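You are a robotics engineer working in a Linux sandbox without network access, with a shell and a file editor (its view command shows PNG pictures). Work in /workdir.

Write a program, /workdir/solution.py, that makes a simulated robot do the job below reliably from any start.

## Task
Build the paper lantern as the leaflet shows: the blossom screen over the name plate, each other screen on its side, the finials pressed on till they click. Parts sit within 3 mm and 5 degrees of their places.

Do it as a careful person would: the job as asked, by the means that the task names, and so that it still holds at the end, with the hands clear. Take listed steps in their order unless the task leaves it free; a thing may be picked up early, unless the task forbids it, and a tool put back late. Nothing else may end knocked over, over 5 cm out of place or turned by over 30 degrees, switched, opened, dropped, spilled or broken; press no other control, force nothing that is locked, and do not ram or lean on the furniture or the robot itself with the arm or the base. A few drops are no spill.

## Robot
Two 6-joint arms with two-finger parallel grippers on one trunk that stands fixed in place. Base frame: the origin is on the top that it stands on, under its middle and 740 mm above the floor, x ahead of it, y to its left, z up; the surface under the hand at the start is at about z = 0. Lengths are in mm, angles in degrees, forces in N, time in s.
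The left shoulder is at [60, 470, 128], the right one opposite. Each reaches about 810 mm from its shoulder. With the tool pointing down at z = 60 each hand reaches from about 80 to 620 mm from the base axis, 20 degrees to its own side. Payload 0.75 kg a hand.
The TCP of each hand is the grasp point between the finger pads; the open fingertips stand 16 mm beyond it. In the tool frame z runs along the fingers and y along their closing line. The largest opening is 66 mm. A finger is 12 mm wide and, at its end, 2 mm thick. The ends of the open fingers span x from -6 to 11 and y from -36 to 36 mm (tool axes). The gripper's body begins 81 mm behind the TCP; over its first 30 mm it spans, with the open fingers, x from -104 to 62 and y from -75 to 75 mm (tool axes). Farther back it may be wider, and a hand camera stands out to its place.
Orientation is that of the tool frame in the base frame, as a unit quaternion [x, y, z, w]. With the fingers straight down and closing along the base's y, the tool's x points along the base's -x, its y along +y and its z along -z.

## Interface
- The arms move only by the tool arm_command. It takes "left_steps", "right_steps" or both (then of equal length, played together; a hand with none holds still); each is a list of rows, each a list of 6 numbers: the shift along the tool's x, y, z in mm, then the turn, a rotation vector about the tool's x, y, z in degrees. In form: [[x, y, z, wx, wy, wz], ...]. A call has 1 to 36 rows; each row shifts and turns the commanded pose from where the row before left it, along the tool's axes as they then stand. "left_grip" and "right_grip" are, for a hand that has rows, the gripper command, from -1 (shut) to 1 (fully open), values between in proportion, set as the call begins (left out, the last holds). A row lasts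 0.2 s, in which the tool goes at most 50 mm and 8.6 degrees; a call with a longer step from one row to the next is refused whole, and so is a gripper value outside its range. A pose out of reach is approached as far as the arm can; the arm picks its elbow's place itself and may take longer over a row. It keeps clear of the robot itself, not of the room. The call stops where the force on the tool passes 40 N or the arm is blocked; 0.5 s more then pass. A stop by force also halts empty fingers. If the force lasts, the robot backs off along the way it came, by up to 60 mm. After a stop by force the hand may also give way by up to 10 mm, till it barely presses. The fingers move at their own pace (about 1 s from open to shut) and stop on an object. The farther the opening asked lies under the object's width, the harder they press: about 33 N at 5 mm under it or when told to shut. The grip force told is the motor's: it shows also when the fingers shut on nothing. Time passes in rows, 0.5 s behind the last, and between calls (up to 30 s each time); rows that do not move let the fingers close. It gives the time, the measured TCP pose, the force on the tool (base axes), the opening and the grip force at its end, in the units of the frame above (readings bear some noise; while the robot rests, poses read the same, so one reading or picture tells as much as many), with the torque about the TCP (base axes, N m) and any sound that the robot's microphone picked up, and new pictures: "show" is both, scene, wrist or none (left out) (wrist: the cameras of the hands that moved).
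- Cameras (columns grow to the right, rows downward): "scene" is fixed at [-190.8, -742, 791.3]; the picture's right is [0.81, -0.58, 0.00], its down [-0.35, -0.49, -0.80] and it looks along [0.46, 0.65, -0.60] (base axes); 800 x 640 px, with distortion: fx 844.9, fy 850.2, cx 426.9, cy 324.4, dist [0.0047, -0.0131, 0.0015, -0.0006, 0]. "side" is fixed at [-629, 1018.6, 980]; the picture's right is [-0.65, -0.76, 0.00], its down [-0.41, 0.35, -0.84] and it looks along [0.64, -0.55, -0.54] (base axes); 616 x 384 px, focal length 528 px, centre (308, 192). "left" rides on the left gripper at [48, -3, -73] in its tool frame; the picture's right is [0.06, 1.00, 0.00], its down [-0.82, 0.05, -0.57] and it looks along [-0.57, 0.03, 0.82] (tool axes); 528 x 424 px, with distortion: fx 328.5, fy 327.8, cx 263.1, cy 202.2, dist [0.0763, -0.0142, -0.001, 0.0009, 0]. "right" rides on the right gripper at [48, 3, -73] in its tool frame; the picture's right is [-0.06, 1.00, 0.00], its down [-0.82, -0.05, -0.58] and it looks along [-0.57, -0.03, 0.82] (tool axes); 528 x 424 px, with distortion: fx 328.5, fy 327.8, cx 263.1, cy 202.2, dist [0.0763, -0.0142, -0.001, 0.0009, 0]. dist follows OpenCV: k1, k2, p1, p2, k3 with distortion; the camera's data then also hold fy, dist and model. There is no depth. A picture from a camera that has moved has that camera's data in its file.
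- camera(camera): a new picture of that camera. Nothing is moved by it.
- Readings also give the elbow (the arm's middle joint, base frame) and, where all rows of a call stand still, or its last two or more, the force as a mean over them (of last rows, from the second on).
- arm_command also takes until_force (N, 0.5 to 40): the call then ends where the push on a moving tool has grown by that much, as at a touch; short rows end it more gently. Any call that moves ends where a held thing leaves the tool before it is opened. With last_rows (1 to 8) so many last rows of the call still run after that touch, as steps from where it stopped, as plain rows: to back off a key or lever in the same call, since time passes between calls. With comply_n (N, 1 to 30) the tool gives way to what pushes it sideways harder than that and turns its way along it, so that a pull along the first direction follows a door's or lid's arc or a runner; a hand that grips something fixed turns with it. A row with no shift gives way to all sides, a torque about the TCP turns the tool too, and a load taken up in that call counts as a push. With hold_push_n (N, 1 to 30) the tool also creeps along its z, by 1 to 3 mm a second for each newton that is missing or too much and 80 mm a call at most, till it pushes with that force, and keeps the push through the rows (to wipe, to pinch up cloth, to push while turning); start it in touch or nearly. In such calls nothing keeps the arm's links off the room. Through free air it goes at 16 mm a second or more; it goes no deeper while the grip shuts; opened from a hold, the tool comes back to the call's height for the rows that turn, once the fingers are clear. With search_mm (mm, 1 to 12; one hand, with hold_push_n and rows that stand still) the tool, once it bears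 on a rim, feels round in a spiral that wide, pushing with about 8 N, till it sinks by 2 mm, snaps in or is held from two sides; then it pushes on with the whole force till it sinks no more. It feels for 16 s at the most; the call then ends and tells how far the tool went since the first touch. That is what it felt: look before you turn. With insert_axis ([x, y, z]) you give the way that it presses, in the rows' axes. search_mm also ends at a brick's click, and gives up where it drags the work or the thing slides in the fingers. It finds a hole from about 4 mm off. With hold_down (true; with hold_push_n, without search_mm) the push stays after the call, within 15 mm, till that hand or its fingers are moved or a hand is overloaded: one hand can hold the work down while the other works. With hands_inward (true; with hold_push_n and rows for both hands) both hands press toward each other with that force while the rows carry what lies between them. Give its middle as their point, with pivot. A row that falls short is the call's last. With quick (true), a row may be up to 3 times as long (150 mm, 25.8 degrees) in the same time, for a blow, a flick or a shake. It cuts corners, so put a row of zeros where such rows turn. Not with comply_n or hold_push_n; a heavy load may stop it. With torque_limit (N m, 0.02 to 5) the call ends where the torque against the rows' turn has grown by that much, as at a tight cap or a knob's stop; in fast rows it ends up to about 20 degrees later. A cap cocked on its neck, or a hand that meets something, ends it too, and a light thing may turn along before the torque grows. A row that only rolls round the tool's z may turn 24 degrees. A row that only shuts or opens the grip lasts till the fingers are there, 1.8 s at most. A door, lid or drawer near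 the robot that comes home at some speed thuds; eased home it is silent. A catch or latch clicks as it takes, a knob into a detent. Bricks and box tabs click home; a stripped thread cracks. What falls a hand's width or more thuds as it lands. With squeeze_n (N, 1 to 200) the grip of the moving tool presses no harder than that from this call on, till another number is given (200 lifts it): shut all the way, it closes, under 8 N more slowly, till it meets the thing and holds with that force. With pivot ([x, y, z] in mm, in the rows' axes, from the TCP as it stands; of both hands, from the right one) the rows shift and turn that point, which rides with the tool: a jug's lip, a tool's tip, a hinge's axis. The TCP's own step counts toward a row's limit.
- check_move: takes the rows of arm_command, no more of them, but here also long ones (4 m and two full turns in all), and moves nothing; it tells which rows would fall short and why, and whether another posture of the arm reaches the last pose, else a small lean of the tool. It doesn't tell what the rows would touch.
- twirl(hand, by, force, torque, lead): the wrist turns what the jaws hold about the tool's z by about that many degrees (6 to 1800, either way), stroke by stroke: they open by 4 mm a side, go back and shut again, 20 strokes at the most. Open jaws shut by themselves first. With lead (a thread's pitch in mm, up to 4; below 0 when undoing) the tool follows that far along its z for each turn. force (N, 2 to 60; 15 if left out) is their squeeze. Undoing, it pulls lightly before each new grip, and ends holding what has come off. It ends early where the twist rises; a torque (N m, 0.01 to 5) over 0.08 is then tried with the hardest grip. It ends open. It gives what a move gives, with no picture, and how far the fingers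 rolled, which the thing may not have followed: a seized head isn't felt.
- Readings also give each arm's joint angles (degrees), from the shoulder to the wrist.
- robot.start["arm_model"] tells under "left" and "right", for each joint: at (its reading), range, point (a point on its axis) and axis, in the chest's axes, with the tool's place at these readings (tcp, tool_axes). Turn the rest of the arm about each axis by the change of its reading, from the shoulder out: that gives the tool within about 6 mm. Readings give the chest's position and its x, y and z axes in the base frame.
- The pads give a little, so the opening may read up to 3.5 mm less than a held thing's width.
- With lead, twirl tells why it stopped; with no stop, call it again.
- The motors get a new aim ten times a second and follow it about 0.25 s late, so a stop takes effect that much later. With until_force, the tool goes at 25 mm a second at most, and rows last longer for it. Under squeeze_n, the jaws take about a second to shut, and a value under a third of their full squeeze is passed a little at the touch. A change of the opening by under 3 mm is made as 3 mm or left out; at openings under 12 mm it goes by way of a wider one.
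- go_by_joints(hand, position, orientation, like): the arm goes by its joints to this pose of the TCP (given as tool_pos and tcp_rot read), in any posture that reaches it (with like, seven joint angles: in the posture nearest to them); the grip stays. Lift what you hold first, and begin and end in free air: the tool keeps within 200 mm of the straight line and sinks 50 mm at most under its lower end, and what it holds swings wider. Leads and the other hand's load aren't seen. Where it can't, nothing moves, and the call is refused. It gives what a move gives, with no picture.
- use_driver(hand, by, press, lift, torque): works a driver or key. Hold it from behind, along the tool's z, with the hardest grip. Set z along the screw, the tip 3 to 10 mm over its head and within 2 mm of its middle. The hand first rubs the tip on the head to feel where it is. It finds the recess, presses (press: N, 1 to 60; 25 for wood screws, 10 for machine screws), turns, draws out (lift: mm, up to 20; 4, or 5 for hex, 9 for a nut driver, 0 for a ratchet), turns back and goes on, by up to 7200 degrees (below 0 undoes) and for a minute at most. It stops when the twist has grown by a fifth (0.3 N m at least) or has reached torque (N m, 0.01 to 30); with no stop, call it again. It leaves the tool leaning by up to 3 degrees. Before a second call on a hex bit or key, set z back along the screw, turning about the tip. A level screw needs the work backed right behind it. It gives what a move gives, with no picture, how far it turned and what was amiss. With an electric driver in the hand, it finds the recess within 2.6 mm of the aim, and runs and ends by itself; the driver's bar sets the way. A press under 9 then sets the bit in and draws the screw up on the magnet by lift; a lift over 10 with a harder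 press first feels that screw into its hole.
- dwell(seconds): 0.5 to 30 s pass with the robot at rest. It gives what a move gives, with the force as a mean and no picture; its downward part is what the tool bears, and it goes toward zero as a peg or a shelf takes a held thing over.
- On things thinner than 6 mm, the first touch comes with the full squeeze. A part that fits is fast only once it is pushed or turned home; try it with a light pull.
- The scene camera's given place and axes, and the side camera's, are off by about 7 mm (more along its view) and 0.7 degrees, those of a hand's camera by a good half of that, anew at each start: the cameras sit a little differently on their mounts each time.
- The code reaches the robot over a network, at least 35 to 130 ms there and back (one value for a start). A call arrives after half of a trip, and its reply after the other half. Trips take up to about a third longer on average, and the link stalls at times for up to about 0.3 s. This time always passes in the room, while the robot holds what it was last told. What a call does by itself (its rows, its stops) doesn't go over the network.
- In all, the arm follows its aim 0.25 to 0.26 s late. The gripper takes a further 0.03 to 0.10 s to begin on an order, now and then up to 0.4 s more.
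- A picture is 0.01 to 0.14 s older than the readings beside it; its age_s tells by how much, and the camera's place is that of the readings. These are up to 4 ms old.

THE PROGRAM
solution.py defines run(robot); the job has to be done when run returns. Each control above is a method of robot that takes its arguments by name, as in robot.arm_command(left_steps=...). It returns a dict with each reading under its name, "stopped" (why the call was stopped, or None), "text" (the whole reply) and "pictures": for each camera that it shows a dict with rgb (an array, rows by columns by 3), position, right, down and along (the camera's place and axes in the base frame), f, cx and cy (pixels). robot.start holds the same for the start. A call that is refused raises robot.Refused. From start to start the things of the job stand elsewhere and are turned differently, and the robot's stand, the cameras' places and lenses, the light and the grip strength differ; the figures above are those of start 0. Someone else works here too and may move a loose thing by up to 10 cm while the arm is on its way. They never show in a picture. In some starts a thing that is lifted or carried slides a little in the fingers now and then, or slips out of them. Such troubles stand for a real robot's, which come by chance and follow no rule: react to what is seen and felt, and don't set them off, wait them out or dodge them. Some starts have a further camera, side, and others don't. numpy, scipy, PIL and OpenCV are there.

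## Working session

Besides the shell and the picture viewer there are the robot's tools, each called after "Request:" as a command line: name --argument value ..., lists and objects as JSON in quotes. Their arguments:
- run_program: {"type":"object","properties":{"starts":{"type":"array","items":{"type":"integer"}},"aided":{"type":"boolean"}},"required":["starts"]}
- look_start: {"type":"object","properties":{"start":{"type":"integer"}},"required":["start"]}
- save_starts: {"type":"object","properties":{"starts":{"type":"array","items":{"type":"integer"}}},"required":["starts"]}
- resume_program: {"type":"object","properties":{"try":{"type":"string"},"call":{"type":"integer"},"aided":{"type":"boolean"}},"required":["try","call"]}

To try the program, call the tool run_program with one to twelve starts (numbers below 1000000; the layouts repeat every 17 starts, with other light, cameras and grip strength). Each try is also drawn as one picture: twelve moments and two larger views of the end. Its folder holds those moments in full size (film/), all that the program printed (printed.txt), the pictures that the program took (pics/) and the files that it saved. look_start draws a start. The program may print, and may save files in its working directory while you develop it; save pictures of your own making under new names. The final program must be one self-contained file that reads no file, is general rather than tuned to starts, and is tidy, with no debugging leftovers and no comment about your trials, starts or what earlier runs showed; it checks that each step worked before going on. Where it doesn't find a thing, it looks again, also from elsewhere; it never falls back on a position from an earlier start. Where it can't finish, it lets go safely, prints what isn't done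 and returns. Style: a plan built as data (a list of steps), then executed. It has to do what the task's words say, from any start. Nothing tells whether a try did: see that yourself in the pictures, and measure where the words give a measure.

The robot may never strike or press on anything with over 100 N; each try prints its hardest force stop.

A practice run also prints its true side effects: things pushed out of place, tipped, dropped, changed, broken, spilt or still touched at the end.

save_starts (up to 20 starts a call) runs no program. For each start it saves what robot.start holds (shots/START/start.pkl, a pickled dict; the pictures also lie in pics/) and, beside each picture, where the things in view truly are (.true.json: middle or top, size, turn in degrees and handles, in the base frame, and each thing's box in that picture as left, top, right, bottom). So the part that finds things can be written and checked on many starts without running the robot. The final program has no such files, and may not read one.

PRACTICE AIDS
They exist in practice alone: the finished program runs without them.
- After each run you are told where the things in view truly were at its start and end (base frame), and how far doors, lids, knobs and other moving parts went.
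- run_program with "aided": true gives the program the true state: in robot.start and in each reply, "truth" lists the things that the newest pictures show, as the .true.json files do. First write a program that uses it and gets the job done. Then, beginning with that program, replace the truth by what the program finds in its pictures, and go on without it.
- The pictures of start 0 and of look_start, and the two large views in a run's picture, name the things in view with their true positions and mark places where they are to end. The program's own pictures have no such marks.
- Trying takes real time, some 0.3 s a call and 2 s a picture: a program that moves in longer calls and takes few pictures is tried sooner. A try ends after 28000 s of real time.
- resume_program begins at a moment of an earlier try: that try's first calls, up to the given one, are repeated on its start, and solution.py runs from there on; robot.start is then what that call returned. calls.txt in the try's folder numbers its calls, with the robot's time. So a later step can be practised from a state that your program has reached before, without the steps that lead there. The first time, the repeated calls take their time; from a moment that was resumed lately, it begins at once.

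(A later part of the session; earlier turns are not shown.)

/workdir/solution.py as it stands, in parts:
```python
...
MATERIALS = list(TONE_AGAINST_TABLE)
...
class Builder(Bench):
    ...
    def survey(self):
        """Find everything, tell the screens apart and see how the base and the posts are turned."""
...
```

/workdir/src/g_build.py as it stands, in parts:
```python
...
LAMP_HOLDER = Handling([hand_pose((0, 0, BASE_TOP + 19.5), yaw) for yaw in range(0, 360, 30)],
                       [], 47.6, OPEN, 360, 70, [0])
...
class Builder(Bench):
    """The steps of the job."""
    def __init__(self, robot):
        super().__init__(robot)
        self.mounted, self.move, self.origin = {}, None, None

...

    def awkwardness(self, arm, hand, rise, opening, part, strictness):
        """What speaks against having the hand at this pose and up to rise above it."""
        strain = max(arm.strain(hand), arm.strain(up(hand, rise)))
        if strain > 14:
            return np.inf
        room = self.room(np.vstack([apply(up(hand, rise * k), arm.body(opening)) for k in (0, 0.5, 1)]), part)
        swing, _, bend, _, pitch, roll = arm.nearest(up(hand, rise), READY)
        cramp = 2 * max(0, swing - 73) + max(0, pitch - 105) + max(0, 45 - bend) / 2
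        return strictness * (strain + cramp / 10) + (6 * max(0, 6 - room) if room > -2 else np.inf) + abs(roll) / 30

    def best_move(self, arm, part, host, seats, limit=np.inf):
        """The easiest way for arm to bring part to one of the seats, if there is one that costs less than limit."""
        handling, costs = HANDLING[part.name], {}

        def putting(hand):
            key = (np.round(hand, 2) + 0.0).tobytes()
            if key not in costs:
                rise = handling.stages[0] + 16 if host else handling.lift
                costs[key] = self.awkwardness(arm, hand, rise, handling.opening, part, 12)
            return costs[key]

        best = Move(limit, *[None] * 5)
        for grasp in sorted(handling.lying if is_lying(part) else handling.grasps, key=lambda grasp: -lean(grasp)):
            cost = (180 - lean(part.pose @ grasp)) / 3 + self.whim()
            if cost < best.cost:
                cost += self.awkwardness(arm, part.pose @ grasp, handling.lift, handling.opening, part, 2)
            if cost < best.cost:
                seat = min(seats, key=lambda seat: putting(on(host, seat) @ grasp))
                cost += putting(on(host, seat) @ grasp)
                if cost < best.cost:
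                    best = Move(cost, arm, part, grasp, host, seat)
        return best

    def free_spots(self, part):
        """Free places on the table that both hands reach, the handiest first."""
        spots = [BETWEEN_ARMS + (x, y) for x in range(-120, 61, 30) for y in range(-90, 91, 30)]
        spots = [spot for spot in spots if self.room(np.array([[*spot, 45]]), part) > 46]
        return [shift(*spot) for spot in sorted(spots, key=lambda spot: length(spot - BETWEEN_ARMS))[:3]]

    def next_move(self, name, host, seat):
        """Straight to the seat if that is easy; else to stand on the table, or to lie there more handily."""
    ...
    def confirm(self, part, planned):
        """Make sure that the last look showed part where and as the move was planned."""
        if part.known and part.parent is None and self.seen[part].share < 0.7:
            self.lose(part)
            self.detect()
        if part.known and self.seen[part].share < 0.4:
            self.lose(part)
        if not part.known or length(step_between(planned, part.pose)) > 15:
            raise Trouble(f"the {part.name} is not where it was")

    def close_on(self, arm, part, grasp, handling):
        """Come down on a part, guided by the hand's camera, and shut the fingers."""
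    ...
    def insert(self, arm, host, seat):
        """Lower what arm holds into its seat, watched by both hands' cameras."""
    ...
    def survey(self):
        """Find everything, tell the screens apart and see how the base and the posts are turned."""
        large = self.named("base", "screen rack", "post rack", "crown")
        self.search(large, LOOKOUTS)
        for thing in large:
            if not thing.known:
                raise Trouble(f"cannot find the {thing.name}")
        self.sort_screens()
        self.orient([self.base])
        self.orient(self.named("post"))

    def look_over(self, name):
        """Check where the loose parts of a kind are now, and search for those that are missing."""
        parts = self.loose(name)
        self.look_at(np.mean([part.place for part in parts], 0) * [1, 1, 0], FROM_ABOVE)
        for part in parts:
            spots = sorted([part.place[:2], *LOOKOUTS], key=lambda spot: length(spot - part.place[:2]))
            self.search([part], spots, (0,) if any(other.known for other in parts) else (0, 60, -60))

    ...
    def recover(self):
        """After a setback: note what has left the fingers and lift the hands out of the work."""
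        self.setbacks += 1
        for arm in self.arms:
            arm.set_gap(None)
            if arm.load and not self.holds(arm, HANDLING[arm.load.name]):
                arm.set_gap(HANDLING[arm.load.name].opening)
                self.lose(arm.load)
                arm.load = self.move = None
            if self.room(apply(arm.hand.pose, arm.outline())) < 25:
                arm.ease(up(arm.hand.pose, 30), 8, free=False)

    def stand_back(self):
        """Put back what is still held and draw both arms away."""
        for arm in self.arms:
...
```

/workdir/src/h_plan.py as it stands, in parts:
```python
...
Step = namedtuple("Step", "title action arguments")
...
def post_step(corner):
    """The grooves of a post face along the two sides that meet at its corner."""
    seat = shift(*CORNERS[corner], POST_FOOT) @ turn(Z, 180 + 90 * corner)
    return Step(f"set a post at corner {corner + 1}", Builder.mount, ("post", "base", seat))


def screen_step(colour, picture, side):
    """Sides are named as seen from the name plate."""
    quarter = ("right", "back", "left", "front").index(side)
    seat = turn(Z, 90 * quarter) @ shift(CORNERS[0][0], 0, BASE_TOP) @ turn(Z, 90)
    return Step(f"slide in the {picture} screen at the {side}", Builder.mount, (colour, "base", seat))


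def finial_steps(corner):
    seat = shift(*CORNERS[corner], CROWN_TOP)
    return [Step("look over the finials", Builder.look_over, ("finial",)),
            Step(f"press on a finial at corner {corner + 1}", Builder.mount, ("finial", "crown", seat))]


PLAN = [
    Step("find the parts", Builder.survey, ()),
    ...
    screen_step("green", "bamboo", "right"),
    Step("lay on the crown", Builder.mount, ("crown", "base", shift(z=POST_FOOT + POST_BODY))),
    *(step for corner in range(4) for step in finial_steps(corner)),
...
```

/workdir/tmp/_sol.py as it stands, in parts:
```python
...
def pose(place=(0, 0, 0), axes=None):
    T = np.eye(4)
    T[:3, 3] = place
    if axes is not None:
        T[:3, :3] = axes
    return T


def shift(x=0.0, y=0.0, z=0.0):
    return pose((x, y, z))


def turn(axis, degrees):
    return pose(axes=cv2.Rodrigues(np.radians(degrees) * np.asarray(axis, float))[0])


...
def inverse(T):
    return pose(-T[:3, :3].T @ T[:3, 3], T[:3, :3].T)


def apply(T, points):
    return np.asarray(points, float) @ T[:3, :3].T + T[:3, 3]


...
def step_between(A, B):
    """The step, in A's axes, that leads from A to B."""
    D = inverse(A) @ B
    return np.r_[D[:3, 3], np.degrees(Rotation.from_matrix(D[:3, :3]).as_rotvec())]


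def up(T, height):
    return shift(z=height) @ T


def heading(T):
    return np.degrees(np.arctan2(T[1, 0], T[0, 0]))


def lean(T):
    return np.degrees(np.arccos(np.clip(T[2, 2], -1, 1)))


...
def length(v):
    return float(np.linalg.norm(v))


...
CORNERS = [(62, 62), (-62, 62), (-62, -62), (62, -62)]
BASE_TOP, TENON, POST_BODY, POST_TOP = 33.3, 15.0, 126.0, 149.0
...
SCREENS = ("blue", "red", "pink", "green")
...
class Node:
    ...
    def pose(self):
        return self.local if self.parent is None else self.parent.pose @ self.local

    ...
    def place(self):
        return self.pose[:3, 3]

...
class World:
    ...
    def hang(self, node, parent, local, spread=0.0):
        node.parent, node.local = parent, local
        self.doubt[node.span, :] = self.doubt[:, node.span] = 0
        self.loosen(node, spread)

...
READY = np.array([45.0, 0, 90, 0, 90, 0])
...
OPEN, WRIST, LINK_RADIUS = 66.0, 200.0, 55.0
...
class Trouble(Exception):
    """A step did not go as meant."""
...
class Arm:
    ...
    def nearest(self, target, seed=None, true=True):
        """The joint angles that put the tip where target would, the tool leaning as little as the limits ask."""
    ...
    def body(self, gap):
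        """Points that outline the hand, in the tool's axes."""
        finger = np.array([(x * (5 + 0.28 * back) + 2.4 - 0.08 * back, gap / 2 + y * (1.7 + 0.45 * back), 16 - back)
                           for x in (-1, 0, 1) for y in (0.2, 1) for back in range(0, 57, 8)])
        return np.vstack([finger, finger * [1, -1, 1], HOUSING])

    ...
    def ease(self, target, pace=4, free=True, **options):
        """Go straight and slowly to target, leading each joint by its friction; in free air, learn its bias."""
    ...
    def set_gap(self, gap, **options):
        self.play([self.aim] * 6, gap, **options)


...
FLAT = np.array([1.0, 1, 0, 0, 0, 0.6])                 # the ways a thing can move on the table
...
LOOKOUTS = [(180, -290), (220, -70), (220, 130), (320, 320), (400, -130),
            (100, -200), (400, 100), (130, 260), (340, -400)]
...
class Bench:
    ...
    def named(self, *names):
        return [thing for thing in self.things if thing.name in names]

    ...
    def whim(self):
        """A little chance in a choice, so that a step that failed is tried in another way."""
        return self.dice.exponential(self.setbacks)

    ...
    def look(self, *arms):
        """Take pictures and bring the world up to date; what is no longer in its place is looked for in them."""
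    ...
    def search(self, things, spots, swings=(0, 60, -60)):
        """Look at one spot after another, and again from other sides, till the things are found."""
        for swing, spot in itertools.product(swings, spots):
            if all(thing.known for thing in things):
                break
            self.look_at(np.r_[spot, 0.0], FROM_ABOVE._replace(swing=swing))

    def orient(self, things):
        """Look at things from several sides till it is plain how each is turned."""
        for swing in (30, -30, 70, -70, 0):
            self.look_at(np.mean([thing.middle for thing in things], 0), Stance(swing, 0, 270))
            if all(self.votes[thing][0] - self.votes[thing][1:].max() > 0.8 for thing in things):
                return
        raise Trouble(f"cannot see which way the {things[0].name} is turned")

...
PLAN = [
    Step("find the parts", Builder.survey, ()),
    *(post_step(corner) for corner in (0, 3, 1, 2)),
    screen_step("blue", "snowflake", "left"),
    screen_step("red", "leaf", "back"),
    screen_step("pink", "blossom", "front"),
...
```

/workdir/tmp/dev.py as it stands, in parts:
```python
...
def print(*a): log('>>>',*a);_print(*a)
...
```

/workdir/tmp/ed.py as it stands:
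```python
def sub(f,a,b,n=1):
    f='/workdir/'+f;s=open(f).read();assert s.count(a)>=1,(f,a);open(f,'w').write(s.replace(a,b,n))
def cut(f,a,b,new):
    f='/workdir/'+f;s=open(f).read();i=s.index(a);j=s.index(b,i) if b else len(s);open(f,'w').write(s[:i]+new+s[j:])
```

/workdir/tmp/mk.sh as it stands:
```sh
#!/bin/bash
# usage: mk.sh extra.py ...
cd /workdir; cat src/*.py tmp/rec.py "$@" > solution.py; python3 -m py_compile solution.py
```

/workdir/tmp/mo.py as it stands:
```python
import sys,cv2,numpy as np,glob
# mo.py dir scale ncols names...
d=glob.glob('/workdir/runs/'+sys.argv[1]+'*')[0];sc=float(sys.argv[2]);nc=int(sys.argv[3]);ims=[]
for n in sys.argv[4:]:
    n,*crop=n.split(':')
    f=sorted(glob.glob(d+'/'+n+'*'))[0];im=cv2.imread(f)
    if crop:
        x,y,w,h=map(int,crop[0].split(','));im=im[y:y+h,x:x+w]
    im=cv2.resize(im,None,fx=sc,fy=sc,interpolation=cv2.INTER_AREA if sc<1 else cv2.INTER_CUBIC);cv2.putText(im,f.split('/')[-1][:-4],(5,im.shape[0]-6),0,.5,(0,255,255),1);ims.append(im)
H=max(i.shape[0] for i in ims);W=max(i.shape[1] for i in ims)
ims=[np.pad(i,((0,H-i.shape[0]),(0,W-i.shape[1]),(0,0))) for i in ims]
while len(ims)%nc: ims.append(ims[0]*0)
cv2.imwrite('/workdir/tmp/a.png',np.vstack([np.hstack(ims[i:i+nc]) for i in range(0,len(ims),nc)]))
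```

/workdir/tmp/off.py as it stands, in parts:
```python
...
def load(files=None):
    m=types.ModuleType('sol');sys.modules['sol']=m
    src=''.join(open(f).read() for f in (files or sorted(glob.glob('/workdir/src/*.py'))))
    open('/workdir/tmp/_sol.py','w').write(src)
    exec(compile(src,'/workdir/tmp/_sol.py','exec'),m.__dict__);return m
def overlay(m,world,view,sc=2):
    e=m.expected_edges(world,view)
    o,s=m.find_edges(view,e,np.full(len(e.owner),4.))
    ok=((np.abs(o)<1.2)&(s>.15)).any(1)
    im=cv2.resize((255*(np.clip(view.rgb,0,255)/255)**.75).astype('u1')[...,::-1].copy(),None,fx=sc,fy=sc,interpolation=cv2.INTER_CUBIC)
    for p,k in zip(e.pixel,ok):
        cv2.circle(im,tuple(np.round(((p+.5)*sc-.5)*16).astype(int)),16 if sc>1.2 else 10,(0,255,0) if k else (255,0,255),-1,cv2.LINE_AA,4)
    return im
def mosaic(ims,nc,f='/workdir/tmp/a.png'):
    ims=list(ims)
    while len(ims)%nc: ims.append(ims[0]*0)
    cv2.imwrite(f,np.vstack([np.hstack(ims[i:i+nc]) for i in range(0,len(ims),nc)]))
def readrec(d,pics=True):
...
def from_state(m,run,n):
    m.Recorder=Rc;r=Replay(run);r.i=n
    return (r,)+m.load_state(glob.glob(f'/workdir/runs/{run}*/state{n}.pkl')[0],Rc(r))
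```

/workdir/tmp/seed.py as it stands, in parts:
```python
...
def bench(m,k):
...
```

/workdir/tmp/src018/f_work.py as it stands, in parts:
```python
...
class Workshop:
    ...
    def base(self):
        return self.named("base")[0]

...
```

```bash
cd /workdir && python3 - <<'E'
import sys;sys.path.insert(0,'tmp')
from ed import *
f='src/g_build.py'
cut(f,'    def awkwardness(','    def best_move','''    def awkwardness(self, arm, hand, rise, opening, part, strictness):
        """What speaks against having the hand at this pose and up to rise above it."""
        strain = max(arm.strain(hand), arm.strain(up(hand, rise)))
        if strain > 14:
            return np.inf
        room = self.room(np.vstack([apply(up(hand, rise * k), arm.body(opening)) for k in (0, 0.5, 1)]), part)
        swing, _, bend, _, pitch, roll = arm.nearest(up(hand, rise), READY)
        cramp = 2 * max(0, swing - 73) + max(0, pitch - 105) + max(0, 45 - bend) / 2
        return strictness * (strain + cramp / 20) + (6 * max(0, 6 - room) if room > -2 else np.inf) + abs(roll) / 30

''')
sub(f,"rise = handling.stages[0] + 16 if host else handling.lift","rise = handling.stages[-1] + 14")
sub(f,'''    def free_spots(''','''    def base_cost(self, place, seats):
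        """How awkward the screens would be to put in with the base at place."""
        now, self.base.local = self.base.local, place
        cost = sum(self.best_move(self.left, screen, self.base, [seat, seat @ turn(Z, 180)], 300).cost
                   for screen, seat in zip(self.named(*SCREENS), seats))
        self.base.local = now
        return cost

    def free_spots(''')
E
cat > tmp/t16.py <<'E'
from seed import *
m=load()
for k in map(int,sys.argv[1:]):
    s=bench(m,k);o='%2d %s %d: '%(k,s.base.place[:2],m.heading(s.base.pose))
    for t in s.named('post rack'): t.found=False
    for st,p in zip(m.PLAN[1:5],s.named('post')): s.world.hang(p,s.base,st.arguments[2])
    for st in m.PLAN[5:9]:
        n,h,seat=st.arguments;mv=s.next_move(n,s.base,seat);H=s.base.pose@mv.seat@mv.grasp;a=s.left
        o+=' | %3.0f t%d pick %.0f put'%(mv.cost,round(180-m.lean(mv.grasp)),a.strain(mv.part.pose@mv.grasp))
        s.world.hang(mv.part,a.hand,m.inverse(mv.grasp));a.load=mv.part
        o+=''.join(' %.1f'%a.strain(m.up(H,z)) for z in(0,111,164));a.load=None
        s.world.hang(mv.part,mv.host,mv.seat)
    print(o)
E
cd tmp; export OMP_NUM_THREADS=1; python3 t16.py 0 1 2 3 4 5 6 7 8 > o1.txt & python3 t16.py 9 10 11 12 13 14 15 16 > o2.txt; wait; cat o1.txt o2.txt
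```

```text
 0 [178. 100.] -102:  |   9 t10 pick 0 put 0.0 0.0 0.0 |   6 t10 pick 0 put 0.0 0.0 0.0 |   9 t18 pick 0 put 0.0 0.0 0.0 |  36 t10 pick 11 put 0.0 0.0 1.1
 1 [234. 127.] -90:  |   6 t10 pick 0 put 0.0 0.0 0.0 |   6 t10 pick 0 put 0.0 0.0 0.0 |   5 t10 pick 0 put 0.0 0.0 0.0 |  31 t10 pick 12 put 0.0 0.0 0.0
 2 [225. 114.] -77:  |   7 t10 pick 0 put 0.0 0.0 0.0 |   6 t10 pick 0 put 0.0 0.0 0.0 |   5 t10 pick 0 put 0.0 0.0 0.0 |  32 t10 pick 12 put 0.0 0.0 0.0
 3 [250.  71.] -82:  |  11 t18 pick 0 put 0.0 0.0 0.0 |  11 t26 pick 0 put 0.0 0.0 0.0 |   8 t18 pick 0 put 0.0 0.0 0.0 |  49 t18 pick 14 put 0.4 0.4 2.0
 4 [244. 111.] -108:  |   6 t10 pick 0 put 0.0 0.0 0.0 |   7 t10 pick 0 put 0.0 0.0 0.0 |   6 t10 pick 0 put 0.0 0.0 0.0 |  31 t10 pick 11 put 0.0 0.0 0.0
 5 [236. 132.] -92:  |   6 t10 pick 0 put 0.0 0.0 0.0 |   6 t10 pick 0 put 0.0 0.0 0.0 |   5 t10 pick 0 put 0.0 0.0 0.0 |  31 t10 pick 12 put 0.0 0.0 0.0
 6 [238. 126.] -93:  |   6 t10 pick 0 put 0.0 0.0 0.0 |   6 t10 pick 0 put 0.0 0.0 0.0 |   5 t10 pick 0 put 0.0 0.0 0.0 |  31 t10 pick 12 put 0.0 0.0 0.0
 7 [168. 132.] -105:  |   8 t10 pick 0 put 0.0 0.0 0.0 |   6 t10 pick 0 put 0.0 0.0 0.0 |   8 t18 pick 0 put 0.0 0.0 0.0 |  33 t10 pick 11 put 0.0 0.0 0.0
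 8 [225. 116.] -99:  |   6 t10 pick 0 put 0.0 0.0 0.0 |   6 t10 pick 0 put 0.0 0.0 0.0 |   5 t10 pick 0 put 0.0 0.0 0.0 |  37 t10 pick 11 put 0.0 0.0 1.7
 9 [190. 139.] -83:  |   8 t10 pick 0 put 0.0 0.0 0.0 |   6 t10 pick 0 put 0.0 0.0 0.0 |  17 t34 pick 0 put 0.0 0.0 0.0 |  30 t10 pick 11 put 0.0 0.0 0.0
10 [173.  97.] -100:  |   8 t10 pick 0 put 0.0 0.0 0.0 |   6 t10 pick 0 put 0.0 0.0 0.0 |  13 t26 pick 0 put 0.0 0.0 0.0 |  35 t10 pick 11 put 0.0 0.0 1.0
11 [211.  52.] -87:  |  13 t18 pick 0 put 0.0 0.0 0.0 |  11 t26 pick 0 put 0.0 0.0 0.0 |  12 t26 pick 0 put 0.0 0.0 0.0 | 142 t18 pick 14 put 0.0 3.6 10.2
12 [194.  72.] -80:  |  11 t18 pick 0 put 0.0 0.0 0.0 |  11 t26 pick 0 put 0.0 0.0 0.0 |  87 t42 pick 0 put 3.8 3.9 3.9 |  48 t18 pick 14 put 0.0 0.0 4.2
13 [216. 116.] -103:  |   6 t10 pick 0 put 0.0 0.0 0.0 |   6 t10 pick 0 put 0.0 0.0 0.0 |   5 t10 pick 0 put 0.0 0.0 0.0 |  36 t10 pick 11 put 0.0 0.0 1.4
14 [223. 117.] -105:  |   6 t10 pick 0 put 0.0 0.0 0.0 |   7 t10 pick 0 put 0.0 0.0 0.0 |   5 t10 pick 0 put 0.0 0.0 0.0 |  37 t10 pick 11 put 0.0 0.0 1.9
15 [218. 103.] -71:  |   8 t10 pick 0 put 0.0 0.0 0.0 |   8 t18 pick 0 put 0.0 0.0 0.0 |  27 t10 pick 0 put 0.9 0.9 0.9 |   9 t10 pick 0 put 0.0 0.0 0.0
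16 [194. 130.] -85:  |   8 t10 pick 0 put 0.0 0.0 0.0 |   6 t10 pick 0 put 0.0 0.0 0.0 |  12 t26 pick 0 put 0.0 0.0 0.0 |  31 t10 pick 11 put 0.0 0.0 0.0
```

```bash
cd /workdir && python3 - <<'E'
import sys;sys.path.insert(0,'tmp')
from ed import *
f='src/g_build.py'
sub(f,"if strain > 14:","if strain > 18:")
cut(f,'    def base_cost(','    def free_spots(','''    def base_cost(self, place, seats, limit):
        """How awkward the screens would be to put in with the base at place; limit at the most."""
        now, self.base.local, cost = self.base.local, place, 0.0
        for colour, seat in seats.items():
            (screen,) = self.named(colour)
            cost += self.best_move(self.left, screen, self.base, [seat, seat @ turn(Z, 180)], limit - cost).cost
        self.base.local = now
        return cost

    def handy_base_place(self, seats):
        """Where to slide the base, by less than 45 mm and 20 degrees, if a screen's seat is hard to reach."""
        start = best = self.base.pose
        least = self.base_cost(start, seats, 1000)
        rim = self.base.shape.edges[::4, :3] * [1, 1, 0] + 30 * Z
        ways = itertools.product((0, 22, 42), range(0, 360, 30), (0, -18, 18)) if least > 85 else []
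        for distance, direction, yaw in (way for way in ways if way[0] or not way[1]):
            place = pose(apply(turn(Z, direction), distance * X)) @ start @ turn(Z, yaw)
            if self.room(apply(place, rim), self.base) > 25:
                cost = self.base_cost(place, seats, least)
                if cost < least - 3:
                    best, least = place, cost
        return None if best is start else best

''')
sub(f,'''    def look_over(self''','''    def slide_base(self, seats):
        """Slide the base a little by its lamp holder, if the left hand cannot reach all its sides."""
        arm = self.left
        self.base_goal = self.handy_base_place(seats) if self.base_goal is None else self.base_goal
        if self.base_goal is None:
            return
        grasp = min(LAMP_HOLDER.grasps, key=lambda grasp: self.whim() + sum(
            self.awkwardness(arm, T @ grasp, 70, OPEN, self.base, 2) for T in (self.base.pose, self.base_goal)))
        self.close_on(arm, self.base, grasp, LAMP_HOLDER)
        try:
            arm.ease(self.base_goal @ inverse(self.base.pose) @ arm.hand.pose, 4, free=False)
        finally:
            arm.set_gap(OPEN)
        self.world.hang(self.base, None, self.base_goal, 5 * FLAT)
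        arm.ease(up(arm.hand.pose, 75), 10, free=False)
        self.look(arm)
        self.find_base()
        if length(step_between(self.base_goal, self.base.pose)) > 12:
            raise Trouble("the base has not followed the hand")

    def look_over(self''')
sub(f,"self.mounted, self.move, self.origin = {}, None, None","self.mounted, self.move, self.origin, self.base_goal = {}, None, None, None")
sub(f,'''        self.orient([self.base])
        self.orient(self.named("post"))
''','''        self.find_base()
        self.orient(self.named("post"))

    def find_base(self):
        self.search([self.base], [self.base.place[:2], *LOOKOUTS])
        self.orient([self.base])
''')
sub(f,"if part.known and part.parent is None and self.seen[part].share < 0.7:",'if part.known and part.parent is None and part.name == "finial" and self.seen[part].share < 0.7:')
sub(f,'''                arm.ease(up(arm.hand.pose, 30), 8, free=False)
''','''                arm.ease(up(arm.hand.pose, 30), 8, free=False)
        if not self.base.known:
            self.find_base()
''')
f='src/h_plan.py'
cut(f,'def screen_step','def finial_steps','''def screen_seat(side):
    """Sides are named as seen from the name plate."""
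    quarter = ("right", "back", "left", "front").index(side)
    return turn(Z, 90 * quarter) @ shift(CORNERS[0][0], 0, BASE_TOP) @ turn(Z, 90)


''')
cut(f,'PLAN = [','    Step("lay on','''# by the colour of the top rail: snowflake, leaf, blossom and bamboo, in the leaflet's order
SCREEN_SEATS = {"blue": screen_seat("left"), "red": screen_seat("back"),
                "pink": screen_seat("front"), "green": screen_seat("right")}
PLAN = [
    Step("find the parts", Builder.survey, ()),
    Step("bring the base within reach", Builder.slide_base, (SCREEN_SEATS,)),
    *(post_step(corner) for corner in (0, 3, 1, 2)),
    *(Step(f"slide in the {colour} screen", Builder.mount, (colour, "base", seat))
      for colour, seat in SCREEN_SEATS.items()),
''')
E
cd tmp; python3 -c "
from seed import *
m=load()
for k in (11,12,3):
    s=bench(m,k);t=time.time();P=s.handy_base_place(m.SCREEN_SEATS)
    print(k,s.base.place,None if P is None else (P[:3,3],m.heading(P),s.base_cost(P,m.SCREEN_SEATS,999)),time.time()-t)
"; cd ..; tmp/mk.sh tmp/dev.py
```

```text
11 [211.  52.   0.] (array([253.,  52.,   0.]), np.float64(-87.0), np.float64(86.15574155317532)) 12.359498500823975
12 [194.  72.   0.] (array([236.,  72.,   0.]), np.float64(-80.0), np.float64(74.17713295088869)) 16.892718076705933
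3 [250.  71.   0.] None 0.5486226081848145
```

Request:
run_program --starts '[11,12]' --aided true

```text
start 11: the program ran to its end; ended at 776 s after 294 calls; force stops 0; side effects: none; picture: runs/020_start11/film.png
truly, at the start (base frame, mm): lantern base middle [211.0, 52.0, 54.0], turned -87.0 degrees; grooved post middle [185.0, 292.0, 81.0], turned -90.0 degrees; grooved post middle [245.0, 292.0, 81.0], turned 0.0 degrees; grooved post middle [185.0, 237.0, 81.0], turned -90.0 degrees; grooved post middle [245.0, 237.0, 81.0], turned 180.0 degrees; pink blossom screen middle [250.0, -145.0, 59.0], turned -90.0 degrees; green bamboo screen middle [150.0, -145.0, 59.0], turned -90.0 degrees; red leaf screen middle [300.0, -145.0, 59.0], turned -90.0 degrees; blue snowflake screen middle [200.0, -145.0, 59.0], turned -90.0 degrees; crown frame middle [391.0, 254.0, 16.0], turned -86.0 degrees; finial middle [328.0, -251.0, 16.0], turned -154.0 degrees; finial middle [143.0, -364.0, 16.0], turned -163.0 degrees; finial middle [389.0, -146.0, 16.0], turned 165.0 degrees; finial middle [179.0, -274.0, 16.0], turned 170.0 degrees
truly, at the end (base frame, mm): lantern base middle [211.0, 52.0, 54.0], turned -87.0 degrees; grooved post middle [185.0, 292.0, 81.0], turned -90.0 degrees; grooved post middle [245.0, 292.0, 81.0], turned 0.0 degrees; grooved post middle [185.0, 237.0, 81.0], turned -90.0 degrees; grooved post middle [245.0, 237.0, 81.0], turned 180.0 degrees; pink blossom screen middle [250.0, -145.0, 59.0], turned -90.0 degrees; green bamboo screen middle [150.0, -145.0, 59.0], turned -90.0 degrees; red leaf screen middle [300.0, -145.0, 59.0], turned -90.0 degrees; blue snowflake screen middle [200.0, -145.0,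 59.0], turned -90.0 degrees; crown frame middle [391.0, 254.0, 16.0], turned -86.0 degrees; finial middle [328.0, -251.0, 16.0], turned -154.0 degrees; finial middle [143.0, -364.0, 16.0], turned -163.0 degrees; finial middle [389.0, -146.0, 16.0], turned 165.0 degrees; finial middle [179.0, -274.0, 16.0], turned 170.0 degrees; lantern leaflet middle [609.0, 490.0, 133.0], turned -90.0 degrees
find the parts: cannot find the screen rack
find the parts: cannot find the screen rack
find the parts: cannot find the screen rack
find the parts: cannot find the screen rack
find the parts: cannot find the screen rack
Not done: find the parts; bring the base within reach; set a post at corner 1; set a post at corner 4; set a post at corner 2; set a post at corner 3; slide in the blue screen; slide in the red screen; slide in the pink screen; slide in the green screen; lay on the crown; look over the finials; press on a finial at corner 1; look over the finials; press on a finial at corner 2; look over the finials; press on a finial at corner 3; look over the finials; press on a finial at corner 4; check the lantern

start 12: the program ran to its end; ended at 236 s after 107 calls; force stops 0; side effects: none; picture: runs/020_start12/film.png
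truly, at the start (base frame, mm): lantern base middle [194.0, 72.0, 54.0], turned -80.0 degrees; grooved post middle [185.0, 292.0, 81.0], turned -90.0 degrees; grooved post middle [245.0, 292.0, 81.0], turned 0.0 degrees; grooved post middle [185.0, 237.0, 81.0], turned -90.0 degrees; grooved post middle [245.0, 237.0, 81.0], turned 180.0 degrees; pink blossom screen middle [250.0, -145.0, 59.0], turned -90.0 degrees; green bamboo screen middle [150.0, -145.0, 59.0], turned -90.0 degrees; red leaf screen middle [300.0, -145.0, 59.0], turned -90.0 degrees; blue snowflake screen middle [200.0, -145.0, 59.0], turned -90.0 degrees; crown frame middle [390.0, 285.0, 16.0], turned -93.0 degrees; finial middle [97.0, -182.0, 16.0], turned -170.0 degrees; finial middle [403.0, -147.0, 16.0], turned -177.0 degrees; finial middle [335.0, -282.0, 16.0], turned 159.0 degrees; lantern leaflet middle [593.0, 489.0, 133.0], turned -89.0 degrees
truly, at the end (base frame, mm): lantern base middle [224.0, 74.0, 54.0], turned -87.0 degrees; grooved post middle [185.0, 292.0, 81.0], turned -90.0 degrees; grooved post middle [245.0, 292.0, 81.0], turned 0.0 degrees; grooved post middle [185.0, 237.0, 81.0], turned -90.0 degrees; grooved post middle [245.0, 237.0, 81.0], turned 180.0 degrees; pink blossom screen middle [250.0, -145.0, 59.0], turned -90.0 degrees; green bamboo screen middle [150.0, -145.0, 59.0], turned -90.0 degrees; red leaf screen middle [300.0, -145.0, 59.0], turned -90.0 degrees; blue snowflake screen middle [200.0, -145.0, 59.0], turned -90.0 degrees; crown frame middle [390.0, 285.0, 16.0], turned -93.0 degrees; finial middle [97.0, -182.0, 16.0], turned -170.0 degrees; finial middle [403.0, -147.0, 16.0], turned -177.0 degrees; finial middle [335.0, -282.0, 16.0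], turned 159.0 degrees; lantern leaflet middle [593.0, 489.0, 133.0], turned -89.0 degrees
bring the base within reach: the base has not followed the hand
bring the base within reach: the base has not followed the hand
bring the base within reach: the base has not followed the hand
bring the base within reach: the base has not followed the hand
bring the base within reach: the base has not followed the hand
Not done: bring the base within reach; set a post at corner 1; set a post at corner 4; set a post at corner 2; set a post at corner 3; slide in the blue screen; slide in the red screen; slide in the pink screen; slide in the green screen; lay on the crown; look over the finials; press on a finial at corner 1; look over the finials; press on a finial at corner 2; look over the finials; press on a finial at corner 3; look over the finials; press on a finial at corner 4; check the lantern
```

```bash
cd /workdir && head -12 runs/020_start11/log.txt | cut -c1-200; head -44 runs/020_start12/log.txt | cut -c1-220; python3 tmp/mo.py 020_start11 0.55 2 o002 o004 o006 o010
```

```text
===== 0 0 find the parts 1
watch right True [ 180. -290.    0.] [ 167.6 -315.5  219.7] 10
look 2 r 
found finial [ 160.72 -255.35   16.  ] -145 0 finial:32/0.78
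found finial [ 124.1  -345.05   16.  ] 139 0 finial:32/0.72 finial:14/1.00
found finial [ 376.16 -126.75   16.  ] -163 0 finial:32/0.75 finial:14/1.00 finial:18/1.00
found finial [ 311.49 -233.94   16.  ] 56 0 finial:32/0.75 finial:14/1.00 finial:18/1.00 finial:26/0.96
watch right True [220. -70.   0.] [ 211.89 -102.22  225.21] 9
look 4 r finial:25/0.92
found base [210.41  51.06  53.96] 91 0 base:217/0.89 finial:27/0.85
found post rack [ 190.97 -138.4    10.75] 86 0 base:219/0.88 post rac:42/0.69 post:32/0.25 post:61/0.33 post:80/0.24 finial:27/0.85
watch left True [220. 130.   0.] [212.  159.6 220.4] 10
===== 0 0 find the parts 1
watch right True [ 180. -290.    0.] [ 163.8 -313.1  234.9] 10
look 2 r 
found screen rack [ 228.04 -145.78   12.5 ] 179 0 screen r:185/0.97 blue:149/0.54 red:141/0.84 pink:115/0.50 green:74/0.74
found finial [ 217.73 -292.63   16.  ] -164 0 screen r:178/0.97 blue:149/0.54 red:140/0.82 pink:116/0.50 green:65/0.69 finial:27/0.89
found finial [ 406.45 -150.3    16.  ] 94 0 screen r:177/0.97 blue:149/0.53 red:139/0.81 pink:116/0.50 green:65/0.69 finial:28/0.89 finial:22/0.91
watch right True [220. -70.   0.] [ 207.17 -100.53  237.81] 9
look 4 r screen r:53/0.98 blue:145/0.37 red:131/0.73 pink:67/0.00 green:77/0.90 finial:33/0.91
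watch left True [220. 130.   0.] [214.2 159.7 226.4] 9
look 7 l screen r:93/0.88 blue:71/0.75 red:47/0.70 pink:40/0.55 green:14/0.00 finial:7/1.00 finial:19/0.95
found base [195.66  71.72  53.96] -80 0 base:292/0.70 screen r:93/0.88 blue:71/0.75 red:46/0.70 pink:37/0.49 green:13/0.00 finial:7/1.00 finial:18/0.94
found crown [391.67 285.    16.  ] -94 0 base:292/0.70 screen r:93/0.88 blue:71/0.75 red:48/0.69 pink:36/0.47 green:13/0.00 crown:111/0.87 finial:7/1.00 finial:18/1.00
watch left True [320. 320.   0.] [299.37 340.91 221.21] 10
look 9 l base:61/0.54 crown:315/0.85
watch right True [ 400. -130.    0.] [ 377.77 -148.52  238.06] 9
look 11 r base:65/0.97 screen r:81/0.77 blue:90/0.42 red:7/0.86 crown:64/0.95 finial:20/1.00
watch right True [ 100. -200.    0.] [ 113.61 -268.29  226.19] 0
look 13 r base:142/0.87 screen r:157/0.96 blue:18/0.78 red:89/0.81 pink:49/0.88 green:65/0.83
found finial [  98.66 -183.1    16.  ] 34 0 base:142/0.89 screen r:157/0.97 blue:18/0.78 red:89/0.81 pink:49/0.90 green:65/0.83 finial:27/1.00
watch left True [400. 100.   0.] [384.49 127.79 226.48] 9
look 15 l base:101/1.00 screen r:13/1.00 crown:138/0.73
watch left True [130. 260.   0.] [129.01 290.78 221.35] 10
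look 17 l base:263/0.87 screen r:64/0.92 crown:63/0.90
found post rack [217.38 266.87  10.75] 0 0 base:250/0.92 screen r:65/0.94 post rac:142/0.99 post:107/0.74 post:61/0.70 post:98/0.53 post:9/1.00 crown:60/0.95
watch right True [ 225.54 -144.68  100.  ] [ 212.45 -164.73  299.09] 9
look 19 r base:174/0.98 screen r:88/0.94 post rac:68/0.93 blue:129/0.36 red:107/0.45 pink:40/0.03 green:122/0.84 post:86/0.99 post:34/1.00 post:16/1.00 crown:136/0.95 finial:6/0.67
found finial [ 334.81 -281.73   16.  ] -8 0 base:174/0.98 screen r:88/0.94 post rac:67/0.93 blue:128/0.37 red:107/0.45 pink:40/0.03 green:121/0.85 post:103/0.97 post:46/1.00 post:15/1.00 crown:134/0.94 finial:6/0.67 fini
watch left True [196.04  73.61  53.96] [150.83 146.56 219.2 ] 10
look 21 l base:277/0.85 screen r:60/0.87 post rac:23/1.00 blue:46/0.76 red:95/0.85 pink:99/0.95 post:22/0.55 crown:34/1.00 finial:15/1.00
oriented [('base', array([196.,  74.]), -80, array([ 0.84, -0.15, -0.45, -0.15]))]
watch left True [217.67 266.66  80.51] [179.83 298.65 258.75] 0
look 23 l base:180/0.96 post rac:110/0.88 post:72/0.86 post:54/0.80 post:102/0.62 post:64/0.72 crown:185/0.94
watch left True [218.33 266.79  80.51] [227.9  320.31 255.91] 0
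look 25 l base:174/0.93 screen r:89/0.88 post rac:99/1.00 blue:27/0.89 red:29/0.76 pink:24/0.83 green:23/0.78 post:45/0.87 post:65/0.74 post:73/0.74 post:86/0.64 crown:273/0.87 finial:12/1.00 finial:15/1.00 finial:17/1.0
watch left True [218.42 266.94  80.5 ] [165.68 268.12 256.48] 0
look 27 l base:145/0.87 post rac:118/1.00 post:53/0.89 post:93/0.74 post:62/0.84 post:70/0.66 crown:219/0.91
oriented [('post', array([188., 240.]), -90, array([ 1.44, -0.37, -1.66,  0.14])), ('post', array([189., 295.]), -90, array([ 1.65,  0.3 , -1.13,  0.22])), ('post', array([249., 239.]), 180, array([ 2.49,  0.67, -0.95,  
===== 27 1 bring the base within reach 27
look 29 l base:299/0.91 screen r:78/0.90 blue:13/0.00 red:91/0.96 pink:116/0.95 finial:21/0.95
look 31 l base:279/0.82 screen r:102/0.94 blue:12/0.00 red:45/0.98 pink:64/0.95 finial:22/0.91
  closed 35 [-0.37 -0.63 -0.47 -0.03  0.02 -0.23] 47.6
look 39 l base:243/0.91 screen r:115/0.93 blue:9/1.00 red:98/0.96 pink:91/0.81 green:6/0.00 finial:23/0.96 finial:23/0.96
watch left True [223.9   74.31  53.96] [173.61 138.15 216.4 ] 10
look 41 l base:276/0.87 screen r:59/0.93 post rac:15/1.00 red:100/0.95 pink:72/0.90 post:12/0.50 crown:80/0.70 finial:18/1.00Traceback (most recent call last):
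  File "/workdir/tmp/mo.py", line 6, in <module>
    f=sorted(glob.glob(d+'/'+n+'*'))[0];im=cv2.imread(f)
      ~~~~~~~~~~~~~~~~~~~~~~~~~~~~~~^^^
IndexError: list index out of range
```

View /workdir/tmp/a.png

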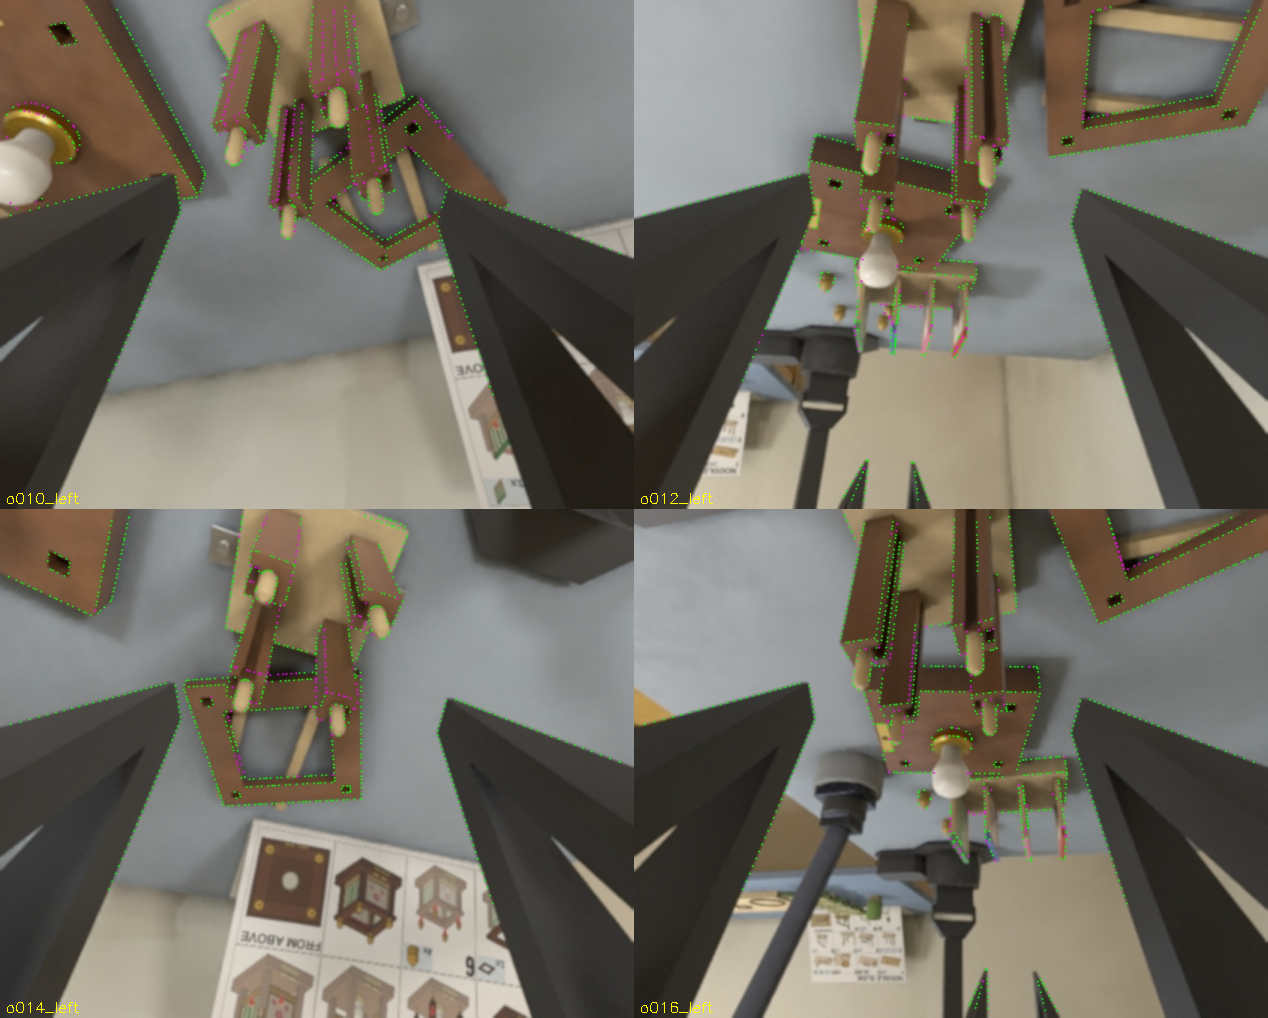

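```bash
cd /workdir && cp solution.py tmp/sol020.py && python3 - <<'E'
import sys;sys.path.insert(0,'tmp')
from off import *
R=readrec('runs/020_start12',False)
for i in list(range(34,39))+list(range(49,56)):
    n,k,r=R[i]
    if n=='arm_command':
        st=np.array(k.get('left_steps',[[0]*6]));print(i,len(st),st.sum(0),r['left_tool_pos'],r['left_ft_force'],r['left_torque'],r['left_finger_gap'],r['stopped'])
E
grep -E "oriented..'base" runs/020_start12/log.txt | cut -c1-100
cat > tmp/t17.py <<'E'
from off import *
m=load(['/workdir/tmp/sol020.py']);m.log=lambda *a:None;m._draw=lambda s:None
r,s,i=from_state(m,sys.argv[1],0);r.stop=4
bm=m.best_match;ims=[]
def b2(w,v,l,p,mat,d):
    o=bm(w,v,l,p,mat,d);print(r.i,m.MATERIALS[np.bincount(mat).argmax()],len(p),round(o[0],2),None if o[1] is None else (o[1][:3,3],round(m.heading(o[1]))));return o
m.best_match=b2
su=m.support
def s2(w,v):
    o=su(w,v);print('   ',' '.join(f'{t.name[:8]}:{a}/{b:.2f}' for t,(a,b) in o.items() if a>5));ims.append(overlay(m,w,v[0],1));return o
m.support=s2
mi=m.materials_in;L=[]
def m2(v):
    l=mi(v);pal=np.array([(128,128,128),(0,0,0),(255,255,255),(40,70,130),(120,190,220),(0,200,255),(200,120,255),(0,160,0),(0,0,220),(220,80,0)],'u1');L.append(pal[l]);return l
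m.materials_in=m2
try: s.survey()
except (Done,m.Trouble): pass
mosaic([L[0],ims[1],ims[2],L[-1]],2)
E
cd tmp; python3 t17.py 020_start11
```

```text
34 4 [-0.67  2.13  8.14 -0.34  0.13 -0.52] [193.2, 74.2, 59.2] [-0.3, -0.9, 1.3] [0.1, 0.03, -0.01] 66.1 None
35 6 [0. 0. 0. 0. 0. 0.] [193.3, 74.2, 59.0] [0.2, -1.9, 7.4] [0.19, 0.08, 0.02] 47.6 None
36 16 [-27.33  31.98  -5.99   0.24  -0.54  18.11] [221.8, 69.2, 58.6] [-6.6, 4.1, 0.0] [-0.27, 0.26, 0.09] 46.1 None
37 6 [0. 0. 0. 0. 0. 0.] [230.5, 72.9, 58.6] [-2.6, 2.2, -0.5] [0.0, 0.02, 0.02] 66.1 None
38 10 [  0.65 -11.82 -83.27   0.36  -0.5    1.5 ] [230.4, 73.6, 131.3] [0.1, -0.3, -2.1] [-0.06, -0.04, 0.0] 66.1 None
49 5 [-0.19 -0.01 12.14  0.    0.04 -0.51] [220.1, 76.5, 66.9] [0.2, 0.0, 1.5] [0.08, 0.07, 0.04] 66.1 None
50 4 [-0.44 -0.43  8.41 -0.04 -0.01  0.4 ] [220.3, 75.8, 59.1] [0.0, -1.0, 1.4] [0.09, 0.11, 0.01] 66.1 None
51 6 [0. 0. 0. 0. 0. 0.] [219.7, 75.3, 58.9] [-0.2, 1.0, 6.5] [-0.09, 0.26, -0.04] 47.6 None
52 6 [-11.65  13.45  -4.56   0.09  -0.29  13.83] [222.6, 70.8, 58.8] [-5.7, 0.9, 0.1] [0.05, -0.08, 0.21] 46.4 None
53 6 [0. 0. 0. 0. 0. 0.] [231.0, 74.3, 58.4] [-3.2, 2.3, -0.1] [-0.1, 0.02, -0.03] 66.1 None
54 10 [  0.91 -11.05 -83.26   0.45  -0.72   1.34] [230.7, 74.9, 130.3] [0.9, -1.1, -0.9] [-0.07, 0.0, 0.02] 66.1 None
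    finger:62/0.87 finger:62/1.00
2 walnut 200 0.0 (array([202.12, 112.37,   0.  ]), -110)
2 pine 200 0.3 (array([ 198.33, -134.28,    0.  ]), 173)
    finger:62/1.00 finger:62/1.00 screen r:104/0.42 blue:119/0.15 red:106/0.30 pink:45/0.53
2 walnut 200 0.43 (array([201.78, -26.01,   0.  ]), -14)
    finger:62/0.89 finger:62/1.00 post rac:60/0.22 post:91/0.09 post:10/0.00 post:43/0.49
    finger:62/0.87 finger:62/1.00 post rac:65/0.20 post:55/0.38 post:20/0.40 post:31/0.10
2 walnut 200 0.0 (array([199.76,  86.52,   0.  ]), -107)
2 walnut 200 0.0 (array([195.58,  93.58,   0.  ]), -12)
2 gold 200 0.78 (array([ 158.87, -258.09,    0.  ]), -145)
    finger:62/0.87 finger:62/1.00 finial:32/0.78
2 gold 200 0.71 (array([ 369.21, -133.27,    0.  ]), 32)
    finger:62/0.87 finger:62/1.00 finial:24/0.83
2 gold 200 0.72 (array([ 122.38, -347.4 ,    0.  ]), 139)
    finger:62/0.87 finger:62/1.00 finial:32/0.72 finial:14/1.00
2 gold 200 0.7 (array([ 374.5, -129.2,    0. ]), 18)
    finger:62/0.87 finger:62/1.00 finial:31/0.84 finial:24/0.67
2 gold 200 0.68 (array([ 372.37, -129.96,    0.  ]), -163)
    finger:62/0.87 finger:62/1.00 finial:32/0.75 finial:14/1.00 finial:18/1.00
2 gold 200 0.71 (array([ 377.56, -127.06,    0.  ]), 30)
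    finger:62/0.87 finger:62/1.00 finial:32/0.75 finial:14/1.00 finial:24/0.83
2 gold 200 0.7 (array([ 310.33, -233.71,    0.  ]), 56)
    finger:62/0.87 finger:62/1.00 finial:32/0.75 finial:14/1.00 finial:18/1.00 finial:26/0.96
2 gold 200 0.65 (array([ 311.7 , -235.18,    0.  ]), 62)
    finger:62/0.87 finger:62/1.00 finial:32/0.78 finial:14/1.00 finial:18/1.00 finial:25/0.48
    finger:56/1.00 finger:62/0.82 finial:25/0.92
4 walnut 200 0.5 (array([194.18,  66.72,   0.  ]), -176)
    finger:58/1.00 finger:62/0.82 base:214/0.89 finial:27/0.85
4 pine 200 0.36 (array([ 211.89, -151.38,    0.  ]), -179)
    finger:57/1.00 finger:60/0.85 base:212/0.90 screen r:105/0.41 blue:150/0.23 red:106/0.29 pink:63/0.00 green:73/0.93 finial:28/0.86
4 walnut 200 0.32 (array([ 186.89, -137.35,    0.  ]), -8)
    finger:58/1.00 finger:62/0.82 base:215/0.90 post rac:46/0.67 post:88/0.24 post:52/0.31 post:60/0.27 finial:28/0.86
    finger:58/1.00 finger:62/0.82 base:216/0.89 post rac:42/0.69 post:32/0.25 post:61/0.31 post:81/0.23 finial:27/0.85
4 walnut 200 0.0 (array([397.19, 244.84,   0.  ]), 2)
4 walnut 200 0.0 (array([405.08, 257.5 ,   0.  ]), 3)
```

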